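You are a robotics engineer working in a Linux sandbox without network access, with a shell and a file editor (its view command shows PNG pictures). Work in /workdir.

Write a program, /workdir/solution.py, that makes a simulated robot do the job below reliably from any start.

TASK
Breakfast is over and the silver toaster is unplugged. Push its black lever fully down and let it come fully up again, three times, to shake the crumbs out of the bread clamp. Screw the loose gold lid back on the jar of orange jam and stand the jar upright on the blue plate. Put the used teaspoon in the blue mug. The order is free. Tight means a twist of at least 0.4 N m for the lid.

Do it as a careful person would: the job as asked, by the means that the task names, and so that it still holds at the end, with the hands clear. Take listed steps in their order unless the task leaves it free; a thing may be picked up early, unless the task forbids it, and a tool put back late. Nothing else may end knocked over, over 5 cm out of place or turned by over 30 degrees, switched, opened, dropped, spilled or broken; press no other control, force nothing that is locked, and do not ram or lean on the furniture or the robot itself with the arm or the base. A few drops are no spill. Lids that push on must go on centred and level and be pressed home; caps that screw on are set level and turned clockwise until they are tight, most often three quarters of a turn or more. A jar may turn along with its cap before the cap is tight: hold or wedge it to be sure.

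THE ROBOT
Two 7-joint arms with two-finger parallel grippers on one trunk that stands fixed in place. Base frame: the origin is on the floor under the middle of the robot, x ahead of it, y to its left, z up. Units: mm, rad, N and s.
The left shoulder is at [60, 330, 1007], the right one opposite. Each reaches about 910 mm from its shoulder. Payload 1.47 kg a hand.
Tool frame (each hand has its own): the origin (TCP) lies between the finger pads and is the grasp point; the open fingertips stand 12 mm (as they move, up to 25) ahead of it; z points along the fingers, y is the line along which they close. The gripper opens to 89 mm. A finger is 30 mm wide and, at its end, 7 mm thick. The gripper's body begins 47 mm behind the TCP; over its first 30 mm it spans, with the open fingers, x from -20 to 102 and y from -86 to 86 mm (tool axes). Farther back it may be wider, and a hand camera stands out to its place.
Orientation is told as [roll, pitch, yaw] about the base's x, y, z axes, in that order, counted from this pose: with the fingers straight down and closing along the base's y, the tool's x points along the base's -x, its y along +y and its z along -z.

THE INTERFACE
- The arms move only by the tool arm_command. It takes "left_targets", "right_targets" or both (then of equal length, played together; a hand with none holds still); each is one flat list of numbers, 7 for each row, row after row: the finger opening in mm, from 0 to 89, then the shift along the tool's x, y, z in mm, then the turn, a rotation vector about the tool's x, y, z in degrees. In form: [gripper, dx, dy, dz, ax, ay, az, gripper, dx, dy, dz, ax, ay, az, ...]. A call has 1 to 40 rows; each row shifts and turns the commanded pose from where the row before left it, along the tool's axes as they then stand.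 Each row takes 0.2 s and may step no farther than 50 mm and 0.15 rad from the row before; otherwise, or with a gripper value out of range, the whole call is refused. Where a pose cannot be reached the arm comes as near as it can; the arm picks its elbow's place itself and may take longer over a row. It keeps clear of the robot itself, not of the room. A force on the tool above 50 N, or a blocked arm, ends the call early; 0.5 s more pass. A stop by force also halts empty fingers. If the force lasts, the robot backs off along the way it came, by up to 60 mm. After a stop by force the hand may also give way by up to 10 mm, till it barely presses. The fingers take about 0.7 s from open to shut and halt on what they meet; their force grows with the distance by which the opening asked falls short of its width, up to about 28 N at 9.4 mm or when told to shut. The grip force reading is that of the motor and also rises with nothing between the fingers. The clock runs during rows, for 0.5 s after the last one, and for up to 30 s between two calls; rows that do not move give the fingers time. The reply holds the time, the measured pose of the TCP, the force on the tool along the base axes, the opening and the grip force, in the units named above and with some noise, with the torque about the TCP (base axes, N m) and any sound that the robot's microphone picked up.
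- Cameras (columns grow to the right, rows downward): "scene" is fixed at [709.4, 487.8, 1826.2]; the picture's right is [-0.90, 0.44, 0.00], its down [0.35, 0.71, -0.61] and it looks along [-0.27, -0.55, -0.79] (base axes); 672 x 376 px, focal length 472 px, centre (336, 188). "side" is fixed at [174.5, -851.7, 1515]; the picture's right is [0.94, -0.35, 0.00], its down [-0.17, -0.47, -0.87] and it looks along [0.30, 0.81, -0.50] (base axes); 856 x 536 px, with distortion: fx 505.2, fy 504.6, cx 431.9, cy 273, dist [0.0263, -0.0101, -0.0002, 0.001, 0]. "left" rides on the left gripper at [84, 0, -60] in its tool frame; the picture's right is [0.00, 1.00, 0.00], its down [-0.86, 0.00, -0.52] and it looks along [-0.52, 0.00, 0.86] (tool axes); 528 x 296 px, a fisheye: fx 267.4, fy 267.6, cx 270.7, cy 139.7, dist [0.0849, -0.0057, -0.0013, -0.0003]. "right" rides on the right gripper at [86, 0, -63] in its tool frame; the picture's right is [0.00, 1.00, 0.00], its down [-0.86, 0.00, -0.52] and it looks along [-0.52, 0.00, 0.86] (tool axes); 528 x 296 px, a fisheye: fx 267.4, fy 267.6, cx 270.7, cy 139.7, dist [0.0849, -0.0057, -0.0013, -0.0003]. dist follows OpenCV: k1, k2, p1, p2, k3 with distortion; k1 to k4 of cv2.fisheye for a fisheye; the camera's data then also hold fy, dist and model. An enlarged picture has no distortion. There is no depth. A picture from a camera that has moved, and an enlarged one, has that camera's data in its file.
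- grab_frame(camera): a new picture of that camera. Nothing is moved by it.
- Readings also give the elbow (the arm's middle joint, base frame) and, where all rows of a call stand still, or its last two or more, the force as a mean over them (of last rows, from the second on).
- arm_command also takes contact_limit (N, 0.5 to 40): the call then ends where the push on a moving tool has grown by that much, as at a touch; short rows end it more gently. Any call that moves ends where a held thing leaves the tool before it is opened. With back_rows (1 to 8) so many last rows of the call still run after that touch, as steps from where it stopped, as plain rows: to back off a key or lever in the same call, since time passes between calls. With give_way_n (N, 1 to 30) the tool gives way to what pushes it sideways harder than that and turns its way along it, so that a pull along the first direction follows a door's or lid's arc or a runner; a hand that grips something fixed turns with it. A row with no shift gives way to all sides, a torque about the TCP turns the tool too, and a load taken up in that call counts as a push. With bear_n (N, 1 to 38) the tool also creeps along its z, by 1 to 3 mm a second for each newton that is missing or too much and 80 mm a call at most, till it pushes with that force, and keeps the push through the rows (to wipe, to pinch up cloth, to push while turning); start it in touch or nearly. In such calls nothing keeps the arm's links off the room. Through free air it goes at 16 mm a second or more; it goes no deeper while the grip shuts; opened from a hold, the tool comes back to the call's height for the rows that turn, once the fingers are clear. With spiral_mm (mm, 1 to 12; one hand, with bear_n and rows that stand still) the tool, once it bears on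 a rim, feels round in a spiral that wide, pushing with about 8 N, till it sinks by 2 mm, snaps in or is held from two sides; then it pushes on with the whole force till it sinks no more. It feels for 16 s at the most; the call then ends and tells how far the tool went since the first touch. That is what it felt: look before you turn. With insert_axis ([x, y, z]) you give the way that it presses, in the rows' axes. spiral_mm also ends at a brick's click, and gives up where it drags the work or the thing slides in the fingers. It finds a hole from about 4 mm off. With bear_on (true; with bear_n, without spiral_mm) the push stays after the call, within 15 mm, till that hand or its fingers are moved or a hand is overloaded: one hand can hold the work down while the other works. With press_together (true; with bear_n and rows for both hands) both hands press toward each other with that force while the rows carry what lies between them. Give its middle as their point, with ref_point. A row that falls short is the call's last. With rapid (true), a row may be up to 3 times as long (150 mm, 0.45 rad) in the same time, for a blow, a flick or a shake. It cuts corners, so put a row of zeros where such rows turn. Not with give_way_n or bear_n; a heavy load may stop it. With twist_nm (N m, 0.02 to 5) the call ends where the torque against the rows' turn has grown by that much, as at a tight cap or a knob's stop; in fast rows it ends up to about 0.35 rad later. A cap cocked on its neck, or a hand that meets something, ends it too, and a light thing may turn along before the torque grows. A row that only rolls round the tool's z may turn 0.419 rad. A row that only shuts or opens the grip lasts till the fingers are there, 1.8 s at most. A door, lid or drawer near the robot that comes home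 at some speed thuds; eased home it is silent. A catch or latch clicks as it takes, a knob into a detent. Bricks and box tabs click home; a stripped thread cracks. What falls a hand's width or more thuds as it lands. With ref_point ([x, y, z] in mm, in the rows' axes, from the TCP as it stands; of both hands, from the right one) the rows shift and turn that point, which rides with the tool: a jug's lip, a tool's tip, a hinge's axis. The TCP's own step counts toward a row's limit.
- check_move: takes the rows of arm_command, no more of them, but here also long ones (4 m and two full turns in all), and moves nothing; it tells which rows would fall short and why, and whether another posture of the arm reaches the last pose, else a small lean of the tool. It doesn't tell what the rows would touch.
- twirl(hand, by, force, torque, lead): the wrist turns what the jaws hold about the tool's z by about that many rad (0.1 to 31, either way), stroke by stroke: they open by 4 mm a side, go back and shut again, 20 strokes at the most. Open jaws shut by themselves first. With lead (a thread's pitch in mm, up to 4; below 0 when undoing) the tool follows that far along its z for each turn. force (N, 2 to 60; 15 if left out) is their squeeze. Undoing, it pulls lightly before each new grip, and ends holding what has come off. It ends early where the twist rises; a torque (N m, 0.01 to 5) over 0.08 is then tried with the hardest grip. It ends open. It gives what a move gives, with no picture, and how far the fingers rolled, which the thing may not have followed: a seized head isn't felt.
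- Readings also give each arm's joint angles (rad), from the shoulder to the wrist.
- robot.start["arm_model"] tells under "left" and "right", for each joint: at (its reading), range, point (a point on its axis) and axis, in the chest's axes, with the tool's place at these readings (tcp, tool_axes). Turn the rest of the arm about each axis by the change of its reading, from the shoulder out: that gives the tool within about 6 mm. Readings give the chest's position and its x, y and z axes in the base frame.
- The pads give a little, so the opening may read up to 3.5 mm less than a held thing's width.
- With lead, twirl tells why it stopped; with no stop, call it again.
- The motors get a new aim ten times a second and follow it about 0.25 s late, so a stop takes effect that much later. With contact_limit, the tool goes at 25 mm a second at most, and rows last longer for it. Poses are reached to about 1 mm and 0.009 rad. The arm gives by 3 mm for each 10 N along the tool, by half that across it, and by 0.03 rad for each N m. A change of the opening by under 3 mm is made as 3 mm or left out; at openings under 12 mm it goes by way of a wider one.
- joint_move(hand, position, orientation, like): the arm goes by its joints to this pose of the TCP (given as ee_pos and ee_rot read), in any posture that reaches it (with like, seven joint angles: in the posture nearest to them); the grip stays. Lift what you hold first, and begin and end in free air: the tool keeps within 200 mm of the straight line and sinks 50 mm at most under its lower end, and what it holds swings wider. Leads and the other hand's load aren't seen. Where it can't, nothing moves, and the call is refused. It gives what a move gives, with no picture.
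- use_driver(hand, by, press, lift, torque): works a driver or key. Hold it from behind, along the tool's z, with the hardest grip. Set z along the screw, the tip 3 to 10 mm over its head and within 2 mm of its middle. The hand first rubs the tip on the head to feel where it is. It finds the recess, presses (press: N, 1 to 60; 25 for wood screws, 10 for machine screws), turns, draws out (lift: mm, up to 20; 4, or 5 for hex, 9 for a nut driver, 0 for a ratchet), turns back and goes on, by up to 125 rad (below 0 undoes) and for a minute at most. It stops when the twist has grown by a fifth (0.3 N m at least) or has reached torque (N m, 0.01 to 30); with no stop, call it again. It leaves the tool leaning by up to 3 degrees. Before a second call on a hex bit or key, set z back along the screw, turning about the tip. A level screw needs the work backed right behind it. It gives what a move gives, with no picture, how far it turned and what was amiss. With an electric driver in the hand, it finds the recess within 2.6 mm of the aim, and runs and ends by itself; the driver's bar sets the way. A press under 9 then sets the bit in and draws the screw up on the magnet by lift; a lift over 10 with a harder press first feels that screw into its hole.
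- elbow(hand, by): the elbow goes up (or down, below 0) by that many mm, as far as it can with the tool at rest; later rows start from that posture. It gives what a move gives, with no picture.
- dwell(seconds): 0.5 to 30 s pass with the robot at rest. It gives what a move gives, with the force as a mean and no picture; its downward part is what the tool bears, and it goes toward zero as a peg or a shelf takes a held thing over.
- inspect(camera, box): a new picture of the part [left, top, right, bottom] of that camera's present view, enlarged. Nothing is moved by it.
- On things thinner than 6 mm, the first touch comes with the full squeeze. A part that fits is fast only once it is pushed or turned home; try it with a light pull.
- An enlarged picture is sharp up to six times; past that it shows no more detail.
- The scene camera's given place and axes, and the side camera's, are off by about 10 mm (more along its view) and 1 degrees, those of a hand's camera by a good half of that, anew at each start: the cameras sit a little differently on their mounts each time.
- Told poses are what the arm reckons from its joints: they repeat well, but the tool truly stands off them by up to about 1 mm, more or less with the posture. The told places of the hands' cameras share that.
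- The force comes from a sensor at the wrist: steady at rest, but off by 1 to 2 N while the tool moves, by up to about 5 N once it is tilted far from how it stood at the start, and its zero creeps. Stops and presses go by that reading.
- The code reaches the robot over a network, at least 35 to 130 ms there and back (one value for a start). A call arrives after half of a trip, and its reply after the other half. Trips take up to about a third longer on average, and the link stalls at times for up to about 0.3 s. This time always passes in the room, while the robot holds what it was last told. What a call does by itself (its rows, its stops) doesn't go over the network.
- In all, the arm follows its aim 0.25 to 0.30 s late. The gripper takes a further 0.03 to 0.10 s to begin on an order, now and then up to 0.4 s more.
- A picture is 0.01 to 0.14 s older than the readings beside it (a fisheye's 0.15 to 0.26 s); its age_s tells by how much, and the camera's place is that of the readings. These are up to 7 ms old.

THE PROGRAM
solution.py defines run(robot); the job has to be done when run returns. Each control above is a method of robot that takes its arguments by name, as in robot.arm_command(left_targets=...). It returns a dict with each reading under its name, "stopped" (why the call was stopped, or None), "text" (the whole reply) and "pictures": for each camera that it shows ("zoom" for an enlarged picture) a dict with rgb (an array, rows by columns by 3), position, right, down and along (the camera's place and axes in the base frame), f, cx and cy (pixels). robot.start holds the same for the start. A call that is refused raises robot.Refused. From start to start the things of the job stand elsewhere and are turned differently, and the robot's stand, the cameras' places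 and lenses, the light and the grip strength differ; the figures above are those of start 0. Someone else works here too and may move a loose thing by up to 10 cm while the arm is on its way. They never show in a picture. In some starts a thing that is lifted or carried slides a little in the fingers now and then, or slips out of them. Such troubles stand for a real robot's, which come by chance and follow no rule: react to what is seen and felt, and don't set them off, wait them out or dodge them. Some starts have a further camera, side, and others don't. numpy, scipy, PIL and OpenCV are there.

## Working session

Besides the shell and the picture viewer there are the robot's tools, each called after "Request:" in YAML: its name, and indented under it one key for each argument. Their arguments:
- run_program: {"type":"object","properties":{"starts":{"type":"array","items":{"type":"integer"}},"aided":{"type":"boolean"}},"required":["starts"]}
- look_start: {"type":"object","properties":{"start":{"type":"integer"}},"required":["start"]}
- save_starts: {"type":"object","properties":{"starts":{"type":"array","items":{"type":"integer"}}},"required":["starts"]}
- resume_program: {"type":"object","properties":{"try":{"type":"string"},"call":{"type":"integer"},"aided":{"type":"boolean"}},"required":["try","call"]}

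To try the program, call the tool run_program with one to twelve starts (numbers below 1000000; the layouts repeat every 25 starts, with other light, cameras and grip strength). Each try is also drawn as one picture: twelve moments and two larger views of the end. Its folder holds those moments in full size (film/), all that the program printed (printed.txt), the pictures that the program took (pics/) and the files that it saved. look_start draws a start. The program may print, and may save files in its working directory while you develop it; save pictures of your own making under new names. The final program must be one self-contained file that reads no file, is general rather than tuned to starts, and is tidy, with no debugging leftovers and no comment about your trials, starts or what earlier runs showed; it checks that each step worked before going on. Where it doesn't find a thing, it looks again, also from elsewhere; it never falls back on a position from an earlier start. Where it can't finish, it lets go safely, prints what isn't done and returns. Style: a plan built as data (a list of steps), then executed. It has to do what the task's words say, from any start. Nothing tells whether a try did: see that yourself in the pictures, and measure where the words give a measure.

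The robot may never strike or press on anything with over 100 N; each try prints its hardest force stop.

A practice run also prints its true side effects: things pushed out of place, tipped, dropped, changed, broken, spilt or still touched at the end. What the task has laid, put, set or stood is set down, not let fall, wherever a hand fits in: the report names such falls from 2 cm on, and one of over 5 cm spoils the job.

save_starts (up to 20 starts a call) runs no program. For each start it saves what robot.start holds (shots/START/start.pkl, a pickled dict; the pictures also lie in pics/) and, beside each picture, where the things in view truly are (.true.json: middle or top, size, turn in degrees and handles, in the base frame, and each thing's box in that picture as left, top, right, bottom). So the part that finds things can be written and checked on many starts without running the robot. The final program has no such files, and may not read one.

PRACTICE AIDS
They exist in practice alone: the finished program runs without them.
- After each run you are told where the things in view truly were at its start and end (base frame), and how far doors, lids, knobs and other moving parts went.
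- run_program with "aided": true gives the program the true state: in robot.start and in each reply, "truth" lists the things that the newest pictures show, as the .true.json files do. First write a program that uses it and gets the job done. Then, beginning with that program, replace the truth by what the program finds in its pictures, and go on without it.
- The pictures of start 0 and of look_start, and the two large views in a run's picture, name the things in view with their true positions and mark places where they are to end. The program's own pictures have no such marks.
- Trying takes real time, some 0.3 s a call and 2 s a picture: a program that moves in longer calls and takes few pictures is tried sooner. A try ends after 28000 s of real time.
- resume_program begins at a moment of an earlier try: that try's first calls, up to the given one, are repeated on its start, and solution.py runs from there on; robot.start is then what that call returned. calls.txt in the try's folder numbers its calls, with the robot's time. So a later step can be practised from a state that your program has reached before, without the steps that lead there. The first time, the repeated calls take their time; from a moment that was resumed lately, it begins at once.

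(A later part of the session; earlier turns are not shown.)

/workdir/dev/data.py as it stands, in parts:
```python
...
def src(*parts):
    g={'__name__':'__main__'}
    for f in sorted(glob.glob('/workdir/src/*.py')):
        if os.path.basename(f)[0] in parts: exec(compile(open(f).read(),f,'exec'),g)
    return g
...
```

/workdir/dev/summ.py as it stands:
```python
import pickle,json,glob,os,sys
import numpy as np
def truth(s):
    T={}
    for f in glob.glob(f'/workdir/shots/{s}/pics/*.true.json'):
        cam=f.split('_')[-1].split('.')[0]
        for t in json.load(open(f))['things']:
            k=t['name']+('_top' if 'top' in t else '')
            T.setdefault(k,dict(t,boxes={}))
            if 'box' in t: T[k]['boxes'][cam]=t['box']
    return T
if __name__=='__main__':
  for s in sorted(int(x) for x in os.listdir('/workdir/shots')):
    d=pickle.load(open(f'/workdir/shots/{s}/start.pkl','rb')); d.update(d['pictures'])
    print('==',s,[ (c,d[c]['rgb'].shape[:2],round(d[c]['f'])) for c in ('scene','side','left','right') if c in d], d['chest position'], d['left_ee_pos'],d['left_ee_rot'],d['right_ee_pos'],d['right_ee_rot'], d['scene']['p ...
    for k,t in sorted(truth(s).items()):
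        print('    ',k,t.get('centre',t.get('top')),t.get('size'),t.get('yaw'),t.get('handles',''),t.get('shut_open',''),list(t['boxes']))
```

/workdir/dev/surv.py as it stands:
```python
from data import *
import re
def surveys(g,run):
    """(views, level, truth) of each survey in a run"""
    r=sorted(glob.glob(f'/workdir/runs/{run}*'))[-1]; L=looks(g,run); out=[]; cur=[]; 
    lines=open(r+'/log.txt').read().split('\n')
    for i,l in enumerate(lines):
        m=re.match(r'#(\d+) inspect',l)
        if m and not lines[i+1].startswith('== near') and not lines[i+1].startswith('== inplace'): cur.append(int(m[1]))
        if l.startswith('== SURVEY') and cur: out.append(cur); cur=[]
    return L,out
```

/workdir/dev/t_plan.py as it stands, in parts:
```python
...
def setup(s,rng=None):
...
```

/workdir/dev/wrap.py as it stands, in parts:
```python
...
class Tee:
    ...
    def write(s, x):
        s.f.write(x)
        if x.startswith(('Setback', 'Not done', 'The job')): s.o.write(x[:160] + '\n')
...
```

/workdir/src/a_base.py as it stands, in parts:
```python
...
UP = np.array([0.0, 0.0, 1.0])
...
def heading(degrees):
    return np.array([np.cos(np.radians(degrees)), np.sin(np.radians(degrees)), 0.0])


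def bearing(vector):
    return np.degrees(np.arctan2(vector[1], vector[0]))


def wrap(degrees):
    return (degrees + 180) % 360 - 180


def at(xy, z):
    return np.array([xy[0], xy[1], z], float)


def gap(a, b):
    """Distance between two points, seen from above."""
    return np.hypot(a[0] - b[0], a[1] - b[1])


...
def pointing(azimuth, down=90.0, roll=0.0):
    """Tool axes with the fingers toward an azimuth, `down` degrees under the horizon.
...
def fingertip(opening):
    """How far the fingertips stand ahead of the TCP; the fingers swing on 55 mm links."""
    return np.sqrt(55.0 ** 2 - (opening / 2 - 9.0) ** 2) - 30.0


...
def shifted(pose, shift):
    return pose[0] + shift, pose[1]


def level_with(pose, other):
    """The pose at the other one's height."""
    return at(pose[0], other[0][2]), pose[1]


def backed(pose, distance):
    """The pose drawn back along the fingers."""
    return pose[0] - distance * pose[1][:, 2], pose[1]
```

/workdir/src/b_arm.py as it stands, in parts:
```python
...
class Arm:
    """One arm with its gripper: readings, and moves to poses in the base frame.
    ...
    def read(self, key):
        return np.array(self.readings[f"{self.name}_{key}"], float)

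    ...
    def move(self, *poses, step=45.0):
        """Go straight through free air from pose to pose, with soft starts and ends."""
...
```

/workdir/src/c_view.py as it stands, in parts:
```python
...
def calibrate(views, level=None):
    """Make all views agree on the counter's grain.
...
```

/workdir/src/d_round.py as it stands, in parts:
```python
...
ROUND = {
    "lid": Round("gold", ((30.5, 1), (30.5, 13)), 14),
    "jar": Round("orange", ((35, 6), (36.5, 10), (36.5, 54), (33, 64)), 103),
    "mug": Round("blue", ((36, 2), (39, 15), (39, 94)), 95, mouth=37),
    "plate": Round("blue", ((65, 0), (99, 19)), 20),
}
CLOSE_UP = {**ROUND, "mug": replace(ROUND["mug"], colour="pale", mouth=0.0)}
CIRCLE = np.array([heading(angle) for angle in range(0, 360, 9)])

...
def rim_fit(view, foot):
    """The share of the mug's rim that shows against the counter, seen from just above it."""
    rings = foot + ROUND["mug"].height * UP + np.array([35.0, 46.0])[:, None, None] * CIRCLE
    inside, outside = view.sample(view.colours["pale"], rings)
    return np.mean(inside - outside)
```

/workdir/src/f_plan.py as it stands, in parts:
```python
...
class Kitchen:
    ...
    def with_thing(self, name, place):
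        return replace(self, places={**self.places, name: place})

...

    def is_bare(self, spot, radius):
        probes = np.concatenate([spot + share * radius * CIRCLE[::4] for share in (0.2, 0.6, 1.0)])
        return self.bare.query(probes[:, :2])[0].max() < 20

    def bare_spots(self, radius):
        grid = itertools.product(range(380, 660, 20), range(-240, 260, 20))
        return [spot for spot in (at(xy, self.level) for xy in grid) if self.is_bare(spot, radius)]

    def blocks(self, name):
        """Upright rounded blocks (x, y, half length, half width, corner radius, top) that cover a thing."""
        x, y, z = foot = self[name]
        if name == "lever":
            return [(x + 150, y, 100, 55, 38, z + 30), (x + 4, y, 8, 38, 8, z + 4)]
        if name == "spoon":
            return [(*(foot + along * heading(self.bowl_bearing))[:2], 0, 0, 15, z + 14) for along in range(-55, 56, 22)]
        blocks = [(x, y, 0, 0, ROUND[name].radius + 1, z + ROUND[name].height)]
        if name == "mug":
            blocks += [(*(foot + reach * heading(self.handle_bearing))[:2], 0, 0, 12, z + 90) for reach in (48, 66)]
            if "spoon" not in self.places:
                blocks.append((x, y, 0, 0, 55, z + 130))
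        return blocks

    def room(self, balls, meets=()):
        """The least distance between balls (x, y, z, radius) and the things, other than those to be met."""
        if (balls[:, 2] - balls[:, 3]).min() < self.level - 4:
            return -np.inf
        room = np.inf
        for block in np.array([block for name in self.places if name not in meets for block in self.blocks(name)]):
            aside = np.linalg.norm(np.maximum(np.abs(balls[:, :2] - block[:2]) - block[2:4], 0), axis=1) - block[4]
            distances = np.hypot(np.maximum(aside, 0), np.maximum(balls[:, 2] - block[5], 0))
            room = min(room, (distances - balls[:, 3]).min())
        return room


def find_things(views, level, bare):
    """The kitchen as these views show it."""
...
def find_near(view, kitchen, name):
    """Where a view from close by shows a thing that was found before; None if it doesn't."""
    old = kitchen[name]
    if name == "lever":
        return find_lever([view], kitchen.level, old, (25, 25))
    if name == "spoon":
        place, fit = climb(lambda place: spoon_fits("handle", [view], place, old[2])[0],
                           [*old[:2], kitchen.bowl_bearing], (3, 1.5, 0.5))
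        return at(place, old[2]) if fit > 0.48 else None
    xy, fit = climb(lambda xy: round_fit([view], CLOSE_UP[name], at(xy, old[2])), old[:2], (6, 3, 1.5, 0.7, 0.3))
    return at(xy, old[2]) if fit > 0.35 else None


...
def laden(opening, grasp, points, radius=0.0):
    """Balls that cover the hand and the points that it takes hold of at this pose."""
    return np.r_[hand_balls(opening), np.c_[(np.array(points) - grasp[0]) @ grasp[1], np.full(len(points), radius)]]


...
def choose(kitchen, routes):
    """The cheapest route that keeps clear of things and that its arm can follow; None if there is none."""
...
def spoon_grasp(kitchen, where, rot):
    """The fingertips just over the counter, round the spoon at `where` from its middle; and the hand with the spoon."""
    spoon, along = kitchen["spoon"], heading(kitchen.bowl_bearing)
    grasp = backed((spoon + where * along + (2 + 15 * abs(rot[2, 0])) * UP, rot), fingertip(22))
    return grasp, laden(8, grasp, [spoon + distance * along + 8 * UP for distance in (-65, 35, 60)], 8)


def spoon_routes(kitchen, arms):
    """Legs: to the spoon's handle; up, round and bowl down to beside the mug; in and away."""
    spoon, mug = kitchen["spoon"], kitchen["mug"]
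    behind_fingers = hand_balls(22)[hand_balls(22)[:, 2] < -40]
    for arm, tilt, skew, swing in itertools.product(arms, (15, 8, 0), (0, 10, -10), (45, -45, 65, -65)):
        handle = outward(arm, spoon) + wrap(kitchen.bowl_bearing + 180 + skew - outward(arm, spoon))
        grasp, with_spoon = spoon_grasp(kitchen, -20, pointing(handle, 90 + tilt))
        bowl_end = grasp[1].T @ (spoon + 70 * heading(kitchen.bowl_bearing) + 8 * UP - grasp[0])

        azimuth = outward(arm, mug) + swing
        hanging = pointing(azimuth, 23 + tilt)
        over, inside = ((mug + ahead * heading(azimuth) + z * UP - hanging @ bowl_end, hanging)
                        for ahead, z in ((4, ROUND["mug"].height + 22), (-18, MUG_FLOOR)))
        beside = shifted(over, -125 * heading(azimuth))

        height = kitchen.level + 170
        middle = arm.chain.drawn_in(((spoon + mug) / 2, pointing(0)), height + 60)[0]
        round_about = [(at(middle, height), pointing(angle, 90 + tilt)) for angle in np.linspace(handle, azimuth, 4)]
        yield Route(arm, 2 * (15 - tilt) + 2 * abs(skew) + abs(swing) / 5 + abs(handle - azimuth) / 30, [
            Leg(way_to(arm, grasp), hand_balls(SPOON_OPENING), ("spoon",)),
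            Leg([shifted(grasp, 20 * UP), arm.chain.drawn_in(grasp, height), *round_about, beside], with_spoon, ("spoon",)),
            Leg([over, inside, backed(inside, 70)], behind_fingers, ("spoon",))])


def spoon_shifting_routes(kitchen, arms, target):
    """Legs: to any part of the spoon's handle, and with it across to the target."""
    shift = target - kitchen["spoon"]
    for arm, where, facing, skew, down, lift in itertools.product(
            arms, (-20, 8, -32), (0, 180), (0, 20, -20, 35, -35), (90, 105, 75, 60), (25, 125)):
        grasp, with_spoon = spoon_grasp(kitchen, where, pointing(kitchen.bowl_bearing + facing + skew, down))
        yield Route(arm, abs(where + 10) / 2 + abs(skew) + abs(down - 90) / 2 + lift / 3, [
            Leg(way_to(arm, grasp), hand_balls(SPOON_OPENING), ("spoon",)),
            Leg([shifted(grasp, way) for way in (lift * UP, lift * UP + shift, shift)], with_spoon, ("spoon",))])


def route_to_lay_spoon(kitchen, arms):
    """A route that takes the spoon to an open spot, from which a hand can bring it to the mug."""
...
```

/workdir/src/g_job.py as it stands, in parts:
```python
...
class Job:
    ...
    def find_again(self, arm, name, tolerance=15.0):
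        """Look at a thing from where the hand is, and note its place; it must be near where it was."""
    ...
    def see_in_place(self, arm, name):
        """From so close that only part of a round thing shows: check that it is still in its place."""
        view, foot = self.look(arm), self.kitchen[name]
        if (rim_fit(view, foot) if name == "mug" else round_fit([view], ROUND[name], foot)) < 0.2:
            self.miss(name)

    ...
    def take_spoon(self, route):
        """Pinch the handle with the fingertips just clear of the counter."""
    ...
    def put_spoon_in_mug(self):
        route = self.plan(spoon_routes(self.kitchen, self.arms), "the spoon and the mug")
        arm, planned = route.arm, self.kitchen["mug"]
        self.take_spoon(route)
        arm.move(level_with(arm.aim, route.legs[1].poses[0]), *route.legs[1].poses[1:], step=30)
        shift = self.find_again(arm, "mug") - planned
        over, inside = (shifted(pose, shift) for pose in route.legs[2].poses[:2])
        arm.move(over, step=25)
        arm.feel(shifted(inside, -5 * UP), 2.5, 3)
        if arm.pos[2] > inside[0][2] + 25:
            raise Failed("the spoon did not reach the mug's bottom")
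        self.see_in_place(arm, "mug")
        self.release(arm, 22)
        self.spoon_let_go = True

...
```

```bash
cd /workdir; python - <<'EOF'
def sub(path, a, b):
    s=open(path).read(); assert s.count(a)==1,(path,a,s.count(a)); open(path,'w').write(s.replace(a,b))
sub('src/g_job.py','''        arm, planned = route.arm, self.kitchen["mug"]
        self.take_spoon(route)
        arm.move(level_with(arm.aim, route.legs[1].poses[0]), *route.legs[1].poses[1:], step=30)
        shift = self.find_again(arm, "mug") - planned
        over, inside = (shifted(pose, shift) for pose in route.legs[2].poses[:2])
''','''        arm, (over, inside, _) = route.arm, route.legs[2].poses
        self.take_spoon(route)
        arm.move(level_with(arm.aim, route.legs[1].poses[0]), *route.legs[1].poses[1:], step=30)
        self.see_in_place(arm, "mug")
''')
sub('src/d_round.py','''CLOSE_UP = {**ROUND, "mug": replace(ROUND["mug"], colour="pale", mouth=0.0)}
''','')
sub('src/f_plan.py','CLOSE_UP[name]','ROUND[name]')
sub('src/d_round.py','seen from just above it','seen from above it')
EOF
cd dev; cat t_spl.py; cat > t_spk.py <<'EOF'
from surv import *
g=src(*'abcdef'); globals().update({k:v for k,v in g.items() if k!='__name__'})
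for run in sys.argv[1:]:
    L,SV=surveys(g,run); V=[L[n]() for n in SV[-1]]; m,lev,bare=calibrate(V,914.5); K=find_things(V,lev,bare)
    st=pickle.load(open(f'/workdir/shots/{int(run.split("start")[1])%25}/start.pkl','rb')); arms=[Arm(NS(start=st),st,h) for h in('left','right')]
    print(run,{k:v[:2].round() for k,v in K.places.items()},K.bowl_bearing,K.handle_bearing,'spots',len(K.bare_spots(70)))
    def badness(spot): return gap(spot, K["spoon"]) + 3 * max(0, 150 - K.room(np.array([[*spot + 5 * UP, 0]]), ("spoon",)))
    for spot in sorted(K.bare_spots(70), key=badness)[:45:3]:
        A=K.with_thing('spoon',spot); print('  ',spot[:2],'after',choose(A,spoon_routes(A,arms)) is not None,'shift',choose(K,spoon_shifting_routes(K,arms,spot)) is not None)
    print('  lift only',choose(K,spoon_shifting_routes(K,arms,K['spoon'])) is not None)
EOF
python t_spk.py 031_start25 031_start27 031_start39
```

```text
from t_plan import *
from multiprocessing import Pool
def case(a):
    s,seed=a; rng=np.random.default_rng(seed*100+s); K,arms=setup(s); P=K.places
    P['jar']=K['plate']+[0,0,6]; P['lid']=K['jar']+[0,0,95]; old,ob=P['spoon'],K.bowl_bearing
    for _ in range(300):
        P['spoon']=old+heading(rng.uniform(0,360))*rng.uniform(55,100); K.bowl_bearing=ob+rng.uniform(-15,15); B=np.array(K.blocks('spoon'))
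        if (B[:,0]-B[:,4]).min()>K.edge-10 and K.room(np.c_[B[:,:2],np.full(len(B),920.),np.zeros(len(B))],('spoon',))>20: break
    if s==17 and seed==0: P['spoon']=at((462,-338),915); K.bowl_bearing=-124
    r=choose(K,spoon_routes(K,arms)); fb=None
    if r is None and 'route_to_lay_spoon' in globals(): fb=route_to_lay_spoon(K,arms)
    al=heading(K.bowl_bearing); m=K['mug']-K['spoon']
    return s,seed,r is not None,fb is not None,P['spoon'][:2].round().tolist(),round(K.bowl_bearing),'mug rel',round(m@al),round(np.cross(al,m)[2])
if __name__=='__main__':
    R=Pool(os.cpu_count()).map(case,[(s,k) for s in range(25) for k in range(int(sys.argv[1]))],chunksize=1)
    print(len(R),'direct',sum(r[2] for r in R),'fallback',sum(r[3] for r in R))
    for r in R:
        if not r[2] and not r[3]: print(r)
031_start25 {'plate': array([471., 205.]), 'mug': array([ 713., -155.]), 'lever': array([763.,  70.]), 'spoon': array([ 605., -203.]), 'jar': array([ 552., -107.]), 'lid': array([500.,  20.])} 306.0 72 spots 109
   [ 440. -240.] after True shift False
   [ 620. -240.] after False shift False
   [ 520. -240.] after True shift False
   [ 560. -220.] after False shift False
   [ 640. -240.] after False shift False
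   [ 500. -220.] after True shift False
   [ 640. -220.] after False shift False
   [ 500. -200.] after False shift False
   [ 460. -180.] after True shift False
   [640. -20.] after True shift False
   [ 440. -140.] after True shift False
   [ 500. -180.] after False shift False
   [620.  20.] after True shift False
   [440. -80.] after True shift False
   [ 460. -140.] after True shift False
  lift only False
031_start27 {'plate': array([415., 162.]), 'mug': array([ 465., -476.]), 'lever': array([711.,  20.]), 'spoon': array([ 493., -387.]), 'jar': array([615., -96.]), 'lid': array([450., -30.])} 48.0 222 spots 114
   [ 480. -240.] after True shift False
   [ 460. -220.] after True shift False
   [ 480. -220.] after True shift False
   [ 500. -220.] after True shift False
   [ 440. -200.] after True shift False
   [ 500. -200.] after True shift False
   [ 400. -180.] after True shift False
   [ 440. -180.] after True shift False
   [ 520. -200.] after True shift False
   [ 580. -220.] after True shift False
   [ 400. -160.] after True shift False
   [ 440. -160.] after True shift False
   [ 500. -160.] after True shift False
   [ 560. -200.] after True shift False
   [ 500. -140.] after True shift False
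  lift only False
031_start39 {'plate': array([439., 379.]), 'mug': array([ 489., -462.]), 'lever': array([713.,  69.]), 'spoon': array([ 560., -399.]), 'jar': array([ 698., -232.]), 'lid': array([450.,  19.])} 191.0 66 spots 227
   [ 500. -240.] after True shift False
   [ 500. -220.] after True shift False
   [ 460. -220.] after True shift False
   [ 480. -200.] after True shift False
   [ 460. -200.] after True shift False
   [ 440. -200.] after True shift False
   [ 520. -160.] after True shift False
   [ 440. -180.] after True shift False
   [ 420. -180.] after True shift False
   [ 440. -160.] after True shift False
   [ 540. -160.] after True shift False
   [ 560. -240.] after False shift False
   [ 560. -140.] after True shift False
   [ 580. -100.] after True shift False
   [ 560. -200.] after True shift False
  lift only False
```

```bash
cd /workdir; python - <<'EOF'
def sub(path, a, b):
    s=open(path).read(); assert s.count(a)==1,(path,a,s.count(a)); open(path,'w').write(s.replace(a,b))
sub('src/f_plan.py','''            distances = np.hypot(np.maximum(aside, 0), np.maximum(balls[:, 2] - block[5], 0))
''','''            above = balls[:, 2] - block[5]
            distances = np.where(np.minimum(aside, above) > 0, np.hypot(aside, above), np.maximum(aside, above))
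''')
sub('src/f_plan.py','''    """The fingertips just over the counter, round the spoon at `where` from its middle; and the hand with the spoon."""
    spoon, along = kitchen["spoon"], heading(kitchen.bowl_bearing)
    grasp = backed((spoon + where * along + (2 + 15 * abs(rot[2, 0])) * UP, rot), fingertip(22))
    return grasp, laden(8, grasp, [spoon + distance * along + 8 * UP for distance in (-65, 35, 60)], 8)
''','''    """The fingertips just over the counter, round the spoon at `where` from its middle."""
    return backed((kitchen.on_spoon(where) + (15 * abs(rot[2, 0]) - 6) * UP, rot), fingertip(22))
''')
sub('src/f_plan.py','''    def is_bare(self, spot, radius):''','''    def on_spoon(self, along):
        """Points of the spoon, so far from its middle toward its bowl."""
        return self["spoon"] + np.multiply.outer(along, heading(self.bowl_bearing)) + 8 * UP

    def is_bare(self, spot, radius):''')
sub('src/f_plan.py','''            return [(*(foot + along * heading(self.bowl_bearing))[:2], 0, 0, 15, z + 14) for along in range(-55, 56, 22)]''','''            return [(*point[:2], 0, 0, 15, z + 14) for point in self.on_spoon(range(-55, 56, 22))]''')
sub('src/f_plan.py','''        grasp, with_spoon = spoon_grasp(kitchen, -20, pointing(handle, 90 + tilt))
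        bowl_end = grasp[1].T @ (spoon + 70 * heading(kitchen.bowl_bearing) + 8 * UP - grasp[0])
''','''        grasp = spoon_grasp(kitchen, -20, pointing(handle, 90 + tilt))
        with_spoon = laden(8, grasp, kitchen.on_spoon((-65, 35, 60)), 8)
        bowl_end = grasp[1].T @ (kitchen.on_spoon(70) - grasp[0])
''')
sub('src/f_plan.py','''    """Legs: to any part of the spoon's handle, and with it across to the target."""
    shift = target - kitchen["spoon"]
''','''    """Legs: to any part of the spoon's handle, and with it across to the target.

    A spoon that lies close to something may stay that close, but no closer.
    """
    shift, points = target - kitchen["spoon"], kitchen.on_spoon((-65, -35, 35, 60))
    spare = [min(8, kitchen.room(np.array([[*point, 8]]), ("spoon",))) for point in points]
''')
sub('src/f_plan.py','''(90, 105, 75, 60), (25, 125)):
        grasp, with_spoon = spoon_grasp(kitchen, where, pointing(kitchen.bowl_bearing + facing + skew, down))
''','''(90, 105, 75, 60), (10, 125)):
        grasp = spoon_grasp(kitchen, where, pointing(kitchen.bowl_bearing + facing + skew, down))
        with_spoon = laden(8, grasp, points, spare)
''')
EOF
cd dev; cat > t_spd.py <<'EOF'
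from t_plan import *
from multiprocessing import Pool
def make(s,seed):
    rng=np.random.default_rng(seed*100+s); K,arms=setup(s); P=K.places
    P['jar']=K['plate']+[0,0,6]; P['lid']=K['jar']+[0,0,95]; del P['spoon']; P['spoon']=at((0,0),915)
    pts=np.array([(x,y) for x in np.arange(K.edge+5,900,10) for y in np.arange(-450,330,10.)])
    for _ in range(1000):
        P['spoon']=K['mug']+heading(bearing(arms[1].chain.shoulder-K['mug'])+rng.uniform(-100,100))*rng.uniform(45,140); K.bowl_bearing=rng.uniform(-180,180)
        B=K.on_spoon(np.arange(-68,69,8))
        if B[:,0].min()>K.edge-20 and P['spoon'][0]>K.edge+20 and min(gap(b,K['mug'])-r for b,r in zip(B,np.interp(np.arange(-68,69,8),(-68,20,45,70),(42,41,52,41))))>0: break
    keep=[K.room(np.array([[*p,920,0]]))>0 and gap(p,P['lever']+[-28,195,0])>100 for p in pts]; K.bare=cKDTree(pts[keep])
    return K,arms
def case(a):
    K,arms=make(*a); t=time.time()
    r=choose(K,spoon_routes(K,arms)); fb=None
    if r is None: fb=route_to_lay_spoon(K,arms)
    al=heading(K.bowl_bearing); m=K['mug']-K['spoon']
    return *a,r is not None,fb is not None,K['spoon'][:2].round().tolist(),round(K.bowl_bearing),'mug rel',round(m@al),round(np.cross(al,m)[2]),'hdl',round(wrap(K.handle_bearing-bearing(-m))),round(time.time()-t)
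if __name__=='__main__':
    R=Pool(2).map(case,[(s,k) for s in range(25) for k in range(int(sys.argv[1]))],chunksize=1)
    print(len(R),'direct',sum(r[2] for r in R),'fallback',sum(r[3] for r in R))
    for r in R:
        if not r[2] and not r[3]: print(r)
EOF
python t_spk.py 031_start25 031_start27 031_start39 | grep -c "True shift True"; timeout 550 python t_spd.py 3
```

```text
38
75 direct 24 fallback 41
(1, 2, False, False, [619.0, -496.0], -4, 'mug rel', -9, 96, 'hdl', -37, 19)
(4, 0, False, False, [750.0, -316.0], 171, 'mug rel', 26, -90, 'hdl', -7, 10)
(11, 0, False, False, [713.0, -104.0], 37, 'mug rel', -15, -91, 'hdl', 56, 12)
(11, 1, False, False, [723.0, -134.0], 2, 'mug rel', 31, -53, 'hdl', 51, 12)
(11, 2, False, False, [675.0, -187.0], -105, 'mug rel', -22, 78, 'hdl', -8, 13)
(13, 1, False, False, [448.0, -119.0], -128, 'mug rel', 27, 53, 'hdl', -28, 24)
(15, 2, False, False, [668.0, -386.0], 178, 'mug rel', -6, -49, 'hdl', 169, 14)
(18, 2, False, False, [663.0, 36.0], 82, 'mug rel', -22, -52, 'hdl', -30, 12)
(22, 0, False, False, [706.0, -265.0], -148, 'mug rel', -36, 53, 'hdl', 26, 11)
(22, 1, False, False, [742.0, -348.0], -44, 'mug rel', -23, 57, 'hdl', -66, 12)
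```

```bash
cd /workdir; wc -l src/*.py; cat dev/mk.sh; cat src/a_base.py src/b_arm.py
```

```text
  103 src/a_base.py
  208 src/b_arm.py
  116 src/c_view.py
  115 src/d_round.py
   99 src/e_outline.py
  345 src/f_plan.py
  354 src/g_job.py
   44 src/h_main.py
 1384 total
#!/bin/bash
cd /workdir; cat src/*.py dev/wrap.py > solution.py; python -c "import solution" && rm -rf __pycache__
import collections
import contextlib
import functools
import itertools
from collections.abc import Callable
from dataclasses import dataclass, field, replace

import cv2
import numpy as np
from scipy import ndimage, optimize
from scipy.spatial import cKDTree
from scipy.spatial.transform import Rotation

UP = np.array([0.0, 0.0, 1.0])
TOOL_AT_ZERO = np.diag([-1.0, 1.0, -1.0])
OPEN, SHUT = 89.0, 0.0
MOST_ROWS = 40


class Failed(Exception):
    """A step did not work this time."""


# ---------------------------------------------------------------- geometry

def heading(degrees):
    return np.array([np.cos(np.radians(degrees)), np.sin(np.radians(degrees)), 0.0])


def bearing(vector):
    return np.degrees(np.arctan2(vector[1], vector[0]))


def wrap(degrees):
    return (degrees + 180) % 360 - 180


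def at(xy, z):
    return np.array([xy[0], xy[1], z], float)


def gap(a, b):
    """Distance between two points, seen from above."""
    return np.hypot(a[0] - b[0], a[1] - b[1])


def turn(vector):
    return Rotation.from_rotvec(vector).as_matrix()


def turn_between(a, b):
    """Rotation vector, in a's axes, that takes the orientation a to b."""
    return Rotation.from_matrix(a.T @ b).as_rotvec()


def pointing(azimuth, down=90.0, roll=0.0):
    """Tool axes with the fingers toward an azimuth, `down` degrees under the horizon.

    Unrolled, the camera is on top; with the fingers straight down it is toward the azimuth.
    """
    z = heading(azimuth) * np.cos(np.radians(down)) - UP * np.sin(np.radians(down))
    y = heading(azimuth - 90)
    return np.c_[np.cross(y, z), y, z] @ turn(UP * np.radians(roll))


def fingertip(opening):
    """How far the fingertips stand ahead of the TCP; the fingers swing on 55 mm links."""
    return np.sqrt(55.0 ** 2 - (opening / 2 - 9.0) ** 2) - 30.0


def between(start, end, shares):
    """Poses at these shares of the straight way between two poses."""
    spin = turn_between(start[1], end[1])
    return [(start[0] + s * (end[0] - start[0]), start[1] @ turn(s * spin)) for s in shares]


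def even_shares(start, end, step, angle):
    """Shares that cut the way between two poses into even pieces of at most so many mm and rad."""
    spin = np.linalg.norm(turn_between(start[1], end[1]))
    count = int(np.ceil(max(np.linalg.norm(end[0] - start[0]) / step, spin / angle, 1e-3)))
    return np.arange(1, count + 1) / count


def way_through(poses, step, angle):
    """Closely spaced poses on the straight ways through the given ones, without the first."""
    return [pose for start, end in itertools.pairwise(poses)
            for pose in between(start, end, even_shares(start, end, step, angle))]


def shifted(pose, shift):
    return pose[0] + shift, pose[1]


def level_with(pose, other):
    """The pose at the other one's height."""
    return at(pose[0], other[0][2]), pose[1]


def backed(pose, distance):
    """The pose drawn back along the fingers."""
    return pose[0] - distance * pose[1][:, 2], pose[1]


# ---------------------------------------------------------------- the arms

class Chain:
    """Kinematics of one arm, from the model that the robot gives."""

    def __init__(self, start, name):
        model = start["arm_model"][name]
        chest, origin = np.array(start["chest axes"]).T, np.array(start["chest position"])
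        self.zero = np.array(model["at"])
        self.low, self.high = np.array(model["range"]).T
        self.points = np.array(model["point"]) @ chest.T + origin
        self.axes = np.array(model["axis"]) @ chest.T
        self.axes /= np.linalg.norm(self.axes, axis=1)[:, None]
        self.tcp = chest @ model["tcp"] + origin
        self.tool = Rotation.from_matrix(chest @ np.array(model["tool_axes"]).T).as_matrix()
        self.shoulder = self.points[0]
        self.side = np.sign(self.shoulder[1])

    def forward(self, joints):
        """TCP, tool axes, and each joint's point and axis."""
        rot, shift = np.eye(3), np.zeros(3)
        points, axes = np.empty((7, 3)), np.empty((7, 3))
        for i, step in enumerate(turn(self.axes * (joints - self.zero)[:, None])):
            points[i], axes[i] = rot @ self.points[i] + shift, rot @ self.axes[i]
            rot = rot @ step
            shift = points[i] - rot @ self.points[i]
        return rot @ self.tcp + shift, rot @ self.tool, points, axes

    def solve(self, pose, joints, rounds=40):
        """Joint angles for a pose, reached from the given ones; None if there are none."""
        for _ in range(rounds):
            pos, rot, points, axes = self.forward(joints)
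            error = np.r_[(pose[0] - pos) / 500, rot @ turn_between(rot, pose[1])]
            if np.abs(error).max() < 2e-3:
                return joints
            jac = np.r_[np.cross(axes, pos - points).T / 500, axes.T]
            step = jac.T @ np.linalg.solve(jac @ jac.T + 3e-4 * np.eye(6), error)
            step *= min(1.0, 0.5 / np.abs(step).max())
            joints = np.clip(joints + step, self.low + 0.08, self.high - 0.08)
        return None

    def postures(self, pose):
        """Elbow-up postures for a pose, with the wrist swung to either side or not at all."""
        base, found = -self.side * np.radians(bearing(pose[0] - self.shoulder)), []
        for swing, roll in itertools.product((0.0, 1.6, -1.6), (0.0, 2.2, -2.2)):
            joints = self.solve(pose, np.array([base, 0.2, 0.0, 1.6, swing, 1.2, roll]))
            if joints is None or max(abs(joints[0] - base), abs(joints[2])) > 1.2 or not 0.25 < joints[5] < 2.7:
                continue
            if all(np.abs(joints - other).max() > 0.4 for other in found):
                found.append(joints)
                yield joints

    def trace(self, joints, poses):
        """The postures met on straight ways through these poses; None if the arm can't follow."""
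        passed = [joints]
        for pose in way_through(poses, 35, 0.2):
            joints = self.solve(pose, passed[-1], 8)
            if joints is None or np.abs(joints - passed[-1]).max() > 0.6 or joints[5] < 0.2:
                return None
            passed.append(joints)
        return passed

    def stretch(self, pose):
        """How far the hand's root is from the shoulder; the arm is straight at about 725."""
        return np.linalg.norm(backed(pose, 269)[0] - self.shoulder)

    def drawn_in(self, pose, z):
        """The pose at another height, as much nearer to the shoulder as an easy reach asks."""
        pose, inward = (at(pose[0], z), pose[1]), heading(bearing(self.shoulder - pose[0]))
        while self.stretch(pose) > 680 and gap(pose[0], self.shoulder) > 250:
            pose = shifted(pose, 10 * inward)
        return pose

    def link_balls(self, joints):
        """Balls (x, y, z, radius) that cover the wrist, the forearm and the elbow."""
        pos, rot, points, axes = self.forward(joints)
        wrist, outward = points[5], axes[5] * self.side
        back = axes[4] * np.sign(axes[4] @ (points[3] - wrist))
        centres = [pos - 250 * rot[:, 2], wrist - 25 * outward, wrist + 62 * outward,
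                   wrist + 68 * outward + 70 * back, wrist + 30 * outward + 150 * back,
                   wrist + 220 * back, points[3]]
        return np.c_[centres, [45, 48, 48, 40, 45, 48, 60]]


@dataclass
class Load:
    name: str
    width: float
    picked: int


class Arm:
    """One arm with its gripper: readings, and moves to poses in the base frame.

    `trail` lists the poses that lead back to free air. While the hand carries something,
    `load` is that thing's name, its width and the place in the trail where it was picked up.
    """

    def __init__(self, robot, readings, name):
        self.robot, self.readings, self.name = robot, readings, name
        self.chain = Chain(robot.start, name)
        self.aim = self.pose
        self.opening = min(OPEN, self.width)
        self.trail, self.load = [], None

    def read(self, key):
        return np.array(self.readings[f"{self.name}_{key}"], float)

    @property
    def pose(self):
        return self.read("ee_pos"), Rotation.from_euler("xyz", self.read("ee_rot")).as_matrix() @ TOOL_AT_ZERO

    @property
    def pos(self):
        return self.read("ee_pos")

    @property
    def joints(self):
        return self.read("joint angles")

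    @property
    def width(self):
        return float(self.read("width"))

    @property
    def has_load(self):
        return self.load is not None and self.width > max(1.0, self.load.width - 5)

    def take_up(self, name):
        self.load = Load(name, self.width, len(self.trail))

    def play(self, poses, **options):
        """Send one row for each pose. Returns why the arm was stopped, or None."""
        for first in range(0, len(poses), MOST_ROWS):
            rows = []
            for pos, rot in poses[first:first + MOST_ROWS]:
                rows += [self.opening, *(self.aim[1].T @ (pos - self.aim[0])),
                         *np.degrees(turn_between(self.aim[1], rot))]
                self.aim = pos, rot
            reply = self.robot.arm_command(**{f"{self.name}_targets": [float(x) for x in rows]}, **options)
            self.readings.update(reply)
            if reply["stopped"] or "bear_n" in options:
                self.aim = self.pose
            if reply["stopped"]:
                return reply["stopped"]
        return None

    def move(self, *poses, step=45.0):
        """Go straight through free air from pose to pose, with soft starts and ends."""
        for pose in poses:
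            self.trail.append(self.aim)
            for tolerance in (3, 8):
                shares = even_shares(self.aim, pose, step / 1.6, 0.09)
                if stopped := self.play(between(self.aim, pose, (1 - np.cos(np.pi * shares)) / 2)):
                    raise Failed(f"the {self.name} arm was stopped: {stopped}")
                if np.linalg.norm(self.pos - pose[0]) < tolerance:
                    break
                self.aim = self.pose
            else:
                raise Failed(f"the {self.name} arm fell short")

    def feel(self, pose, force, step=4.0):
        """Go slowly toward a pose. True if something was touched on the way."""
        self.trail.append(self.aim)
        step = max(step, np.linalg.norm(pose[0] - self.aim[0]) / (MOST_ROWS - 1))
        stopped = self.play(way_through([self.aim, pose], step, 0.1), contact_limit=force)
        if self.load and not self.has_load:
            raise Failed(f"the {self.load.name} slipped out of the fingers")
        return bool(stopped)

    def ease(self, unloaded):
        """Give way till the force on the tool is about the unloaded one."""
        for _ in range(4):
            push = self.read("force") - unloaded
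            if np.linalg.norm(push) > 2:
                self.play([shifted(self.aim, 0.5 * push)])
        self.aim = self.pose

    def pull(self, distance):
        """Rise by so much and come back. Returns the upward force on the tool at the top."""
        start = self.aim
        self.play([shifted(start, share * distance * UP) for share in (0.3, 0.6, 1, 1, 1, 1)])
        force = self.read("force")[2]
        self.play([start] * 2)
        return force

    def rest(self, rows=2, **options):
        return self.play([self.aim] * rows, **options)

    def grip(self, opening):
        self.opening = float(opening)
        self.rest(1)
        return self.width

    def swing(self, pose, joints):
        """Go by the joints to a pose, in the given posture."""
        angles = Rotation.from_matrix(pose[1] @ TOOL_AT_ZERO).as_euler("xyz")
        try:
            reply = self.robot.joint_move(hand=self.name, position=[float(x) for x in pose[0]],
                                          orientation=angles.tolist(), like=joints.tolist())
        except self.robot.Refused as refusal:
            raise Failed(f"the {self.name} arm can't get there: {refusal}")
        self.readings.update(reply)
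        self.aim, self.trail = self.pose if reply["stopped"] else pose, []
        if reply["stopped"]:
            raise Failed(f"the {self.name} arm was stopped: {reply['stopped']}")
```

```bash
cd /workdir; cat src/c_view.py src/d_round.py
```

```text
# ---------------------------------------------------------------- pictures

def ramp(values, low, high):
    return np.clip((values - low) / (high - low), 0, 1)


class View:
    """An enlarged picture from a hand camera, with the camera's place."""

    def __init__(self, picture, arm):
        self.hand = arm.name
        self.rgb = np.ascontiguousarray(picture["rgb"])
        self.focal, self.centre = picture["f"], np.array([picture["cx"], picture["cy"]])
        axes = np.c_[picture["right"], picture["down"], picture["along"]]
        self.told = np.array(picture["position"]), Rotation.from_matrix(axes).as_matrix()
        self.mount(np.zeros(6))
        self.clear = self.beside_fingers(arm.pose, arm.width)
        self.colours = self.sort_colours()

    def beside_fingers(self, pose, opening):
        """1 where the picture shows the room, 0 where the hand's own fingers may hide it."""
        clear = np.ones(self.rgb.shape[:2], np.uint8)
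        inner, tip = opening / 2 - 3, fingertip(opening) + 2
        for side in (-1, 1):
            corners = np.array([[x, side * (inner + y), z] for x in (-17, 17)
                                for y, z in ((0, tip), (15, tip), (0, -45), (45, -45))])
            cv2.fillConvexPoly(clear, cv2.convexHull(self.project(pose[0] + corners @ pose[1].T).astype(np.int32)), 0)
        return clear

    def sort_colours(self):
        """How surely each pixel is gold, orange, blue or not the counter's brown (0 to 1); how cool and how light it is."""
        red, green, blue = np.log(cv2.GaussianBlur(self.rgb.astype(np.float32), (0, 0), 0.8) + 8).transpose(2, 0, 1)
        cool = np.minimum(green - red, 0.1)
        return {"gold": ramp(green - blue, 0.33, 0.6) * ramp(red - green, 0.45, 0.3),
                "orange": ramp(red - blue, 0.6, 0.95) * ramp(red - green, 0.28, 0.4) * ramp(green - blue, 0.2, 0.35),
                "blue": ramp(blue - red, 0.15, 0.5), "pale": ramp(cool - np.median(cool), 0.05, 0.14),
                "cool": cool, "light": green}

    def mount(self, error):
        """Correct the told place by the camera's shift (mm) and turn (degrees) on its mount."""
        self.origin = self.told[0] + self.told[1] @ error[:3]
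        self.axes = self.told[1] @ turn(np.radians(error[3:]))

    def project(self, points):
        local = (np.asarray(points, float) - self.origin) @ self.axes
        return self.centre + self.focal * local[..., :2] / np.maximum(local[..., 2:], 1.0)

    def sample(self, image, points):
        """An image's values where a grid of points shows; 0 outside it."""
        return cv2.remap(image, self.project(points).astype(np.float32), None, cv2.INTER_LINEAR)

    def rays(self, pixels):
        local = (np.asarray(pixels, float) - self.centre) / self.focal
        return local @ self.axes[:, :2].T + self.axes[:, 2]

    def on_level(self, pixels, z):
        """Where the rays of these pixels meet a level plane."""
        rays = self.rays(pixels)
        return self.origin + rays * (z - self.origin[2]) / np.minimum(rays[..., 2:], -1e-3)


def shared_features(views):
    """Spots seen in two views: (one view, the other, their pixels in each)."""
    sift, matcher = cv2.SIFT_create(1500, contrastThreshold=0.02), cv2.BFMatcher()
    found = [(view, *sift.detectAndCompute(cv2.cvtColor(view.rgb, cv2.COLOR_RGB2GRAY), view.clear))
             for view in views]
    for (a, spots_a, looks_a), (b, spots_b, looks_b) in itertools.combinations(found, 2):
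        if min(len(spots_a), len(spots_b)) < 2:
            continue
        pairs = [(spots_a[best.queryIdx].pt, spots_b[best.trainIdx].pt)
                 for best, second in matcher.knnMatch(looks_a, looks_b, 2) if best.distance < 0.75 * second.distance]
        if pairs:
            yield a, b, *np.array(pairs).transpose(1, 0, 2) - 0.25


def calibrate(views, level=None):
    """Make all views agree on the counter's grain.

    Returns both cameras' mount errors, the counter's height (unless given) and points where it is bare.
    """
    shared = list(shared_features(views))
    if not shared:
        raise Failed("the pictures share nothing")

    def on_counter(guess):
        for view in views:
            view.mount(guess[:6] if view.hand == "left" else guess[6:12])
        z = level or guess[12]
        return np.concatenate([np.stack([a.on_level(in_a, z), b.on_level(in_b, z)], 1)[..., :2]
                               for a, b, in_a, in_b in shared])

    def mismatch(guess):
        return np.diff(on_counter(guess), axis=1)[:, 0]

    def agreeing(guess, reach):
        return np.linalg.norm(mismatch(guess), axis=1) < reach

    lowest = min(view.origin[2] for view in views)
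    guess = prior = max((np.r_[np.zeros(12), z] for z in np.arange(lowest - 600, lowest - 100, 10)),
                        key=lambda flat: agreeing(flat, 12).sum())
    slack = np.r_[np.tile([6.0, 6.0, 6.0, 0.6, 0.6, 0.6], 2), 50.0]
    for reach in (25, 6, 2.5):
        kept = agreeing(guess, reach)
        if kept.sum() < 100:
            raise Failed("the pictures share too little of the counter")
        guess = optimize.least_squares(lambda g: np.r_[mismatch(g)[kept].ravel(), (g - prior) / slack], guess,
                                       loss="soft_l1", f_scale=reach / 4).x
    return {"left": guess[:6], "right": guess[6:12]}, level or guess[12], on_counter(guess)[kept, 0]


def top_grid(view, z, step):
    """A level grid of points over what the view shows from steeply above."""
    reach = 1.6 * (view.origin[2] - z)
    offsets = np.arange(-reach, reach, step)
    return at(view.origin, z) + np.stack(np.meshgrid(offsets, offsets, [0.0], indexing="ij"), -1)[:, :, 0]

# ---------------------------------------------------------------- finding round things

@dataclass(frozen=True)
class Round:
    """A round thing: its colour, and its coloured part as rings of (radius, height)."""
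    colour: str
    rings: tuple
    height: float
    mouth: float = 0.0

    @property
    def radius(self):
        return max(radius for radius, _ in self.rings)


ROUND = {
    "lid": Round("gold", ((30.5, 1), (30.5, 13)), 14),
    "jar": Round("orange", ((35, 6), (36.5, 10), (36.5, 54), (33, 64)), 103),
    "mug": Round("blue", ((36, 2), (39, 15), (39, 94)), 95, mouth=37),
    "plate": Round("blue", ((65, 0), (99, 19)), 20),
}
CIRCLE = np.array([heading(angle) for angle in range(0, 360, 9)])


def climb(score, start, steps):
    """The nearest peak of a score, sought with ever smaller steps."""
    best = np.array(start, float)
    top = score(best)
    for step in steps:
        for _ in range(12):
            tries = [best + sign * shift for shift in np.eye(len(best)) * step for sign in (1, -1)]
            scores = [score(trial) for trial in tries]
            if max(scores) <= top:
                break
            best, top = tries[int(np.argmax(scores))], max(scores)
    return best, top


def outline(view, foot, rings, spare=0.0):
    points = np.concatenate([foot + (radius + spare) * CIRCLE + z * UP for radius, z in rings])
    return cv2.convexHull(view.project(points).astype(np.float32))[:, 0]


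def outline_fit(view, shape, foot):
    """How well the colour fills the thing's outline and ends there, and how much of it is in view."""
    outer, inner = outline(view, foot, shape.rings, 7.0), outline(view, foot, shape.rings)
    mouth = outline(view, foot, [(shape.mouth, shape.height)]) if shape.mouth else []
    left, top = np.maximum(outer.min(0), 0).astype(int)
    right, bottom = np.minimum(outer.max(0) + 1, view.clear.shape[::-1]).astype(int)
    if right <= left or bottom <= top or np.abs(outer).max() > 3000:
        return 0.0, 0.0
    zones = np.zeros((bottom - top, right - left), np.uint8)
    for zone, corners in ((1, outer), (2, inner), (1, mouth)):
        if len(corners):
            cv2.fillConvexPoly(zones, np.round(16 * (corners - [left, top])).astype(np.int32), zone, shift=4)
    zones *= view.clear[top:bottom, left:right]
    counts = np.bincount(zones.ravel(), minlength=3)
    sums = np.bincount(zones.ravel(), view.colours[shape.colour][top:bottom, left:right].ravel(), 3)
    _, spill, fill = sums / np.maximum(counts, 1)
    return fill - spill, min(1.0, counts[1:].sum() / cv2.contourArea(outer)) ** 2


def round_fit(views, shape, foot):
    fits, weights = np.array([outline_fit(view, shape, foot) for view in views]).T
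    return fits @ weights / (weights.sum() + 0.05)


def round_guesses(views, shape, level):
    """Places under big enough patches of the thing's colour."""
    guesses = []
    for view in views:
        patches = ((view.colours[shape.colour] > 0.5) * view.clear).astype(np.uint8)
        _, _, stats, centres = cv2.connectedComponentsWithStats(cv2.morphologyEx(patches, cv2.MORPH_OPEN, np.ones((3, 3))))
        for area, centre in zip(stats[1:, cv2.CC_STAT_AREA], centres[1:]):
            spot = view.on_level(centre, level + shape.rings[-1][1] / 2)
            size = np.sqrt(area) * np.linalg.norm(spot - view.origin) / view.focal
            if size > 0.7 * shape.radius and all(gap(spot, other) > 0.6 * shape.radius for other in guesses):
                guesses.append(spot[:2])
    return guesses


def find_round(views, shape, *levels):
    """The foot of a round thing that stands at one of these levels; None if the views don't show it."""
    around = np.array(list(itertools.product((-1, -0.5, 0, 0.5, 1), repeat=2))) * shape.radius * 0.8
    best, best_fit = None, 0.4
    for level in levels:
        def score(xy):
            return round_fit(views, shape, at(xy, level))

        peaks = [climb(score, max(guess + around, key=score), (12, 5)) for guess in round_guesses(views, shape, level)]
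        if peaks:
            xy, fit = climb(score, max(peaks, key=lambda peak: peak[1])[0], (3, 1.5, 0.7, 0.3))
            if fit > best_fit:
                best, best_fit = at(xy, level), fit
    return best


def find_handle(views, foot):
    """The bearing of the mug's handle: the blue that stands out from its body."""
    angles = np.arange(0, 360, 6)
    loops = np.array([[foot + reach * heading(angle) + z * UP
                       for reach, z in ((52, 82), (66, 75), (72, 58), (66, 38), (52, 26))] for angle in angles])
    votes = np.zeros(len(angles))
    for view in views:
        body = np.clip(outline(view, foot, ROUND["mug"].rings, 3.0), -3000, 3000).astype(np.int32)
        votes += view.sample(cv2.fillConvexPoly(view.colours["blue"].copy(), body, 0), loops).sum(1)
    return angles[np.argmax(votes)]


def rim_fit(view, foot):
    """The share of the mug's rim that shows against the counter, seen from above it."""
    rings = foot + ROUND["mug"].height * UP + np.array([35.0, 46.0])[:, None, None] * CIRCLE
    inside, outside = view.sample(view.colours["pale"], rings)
    return np.mean(inside - outside)
```

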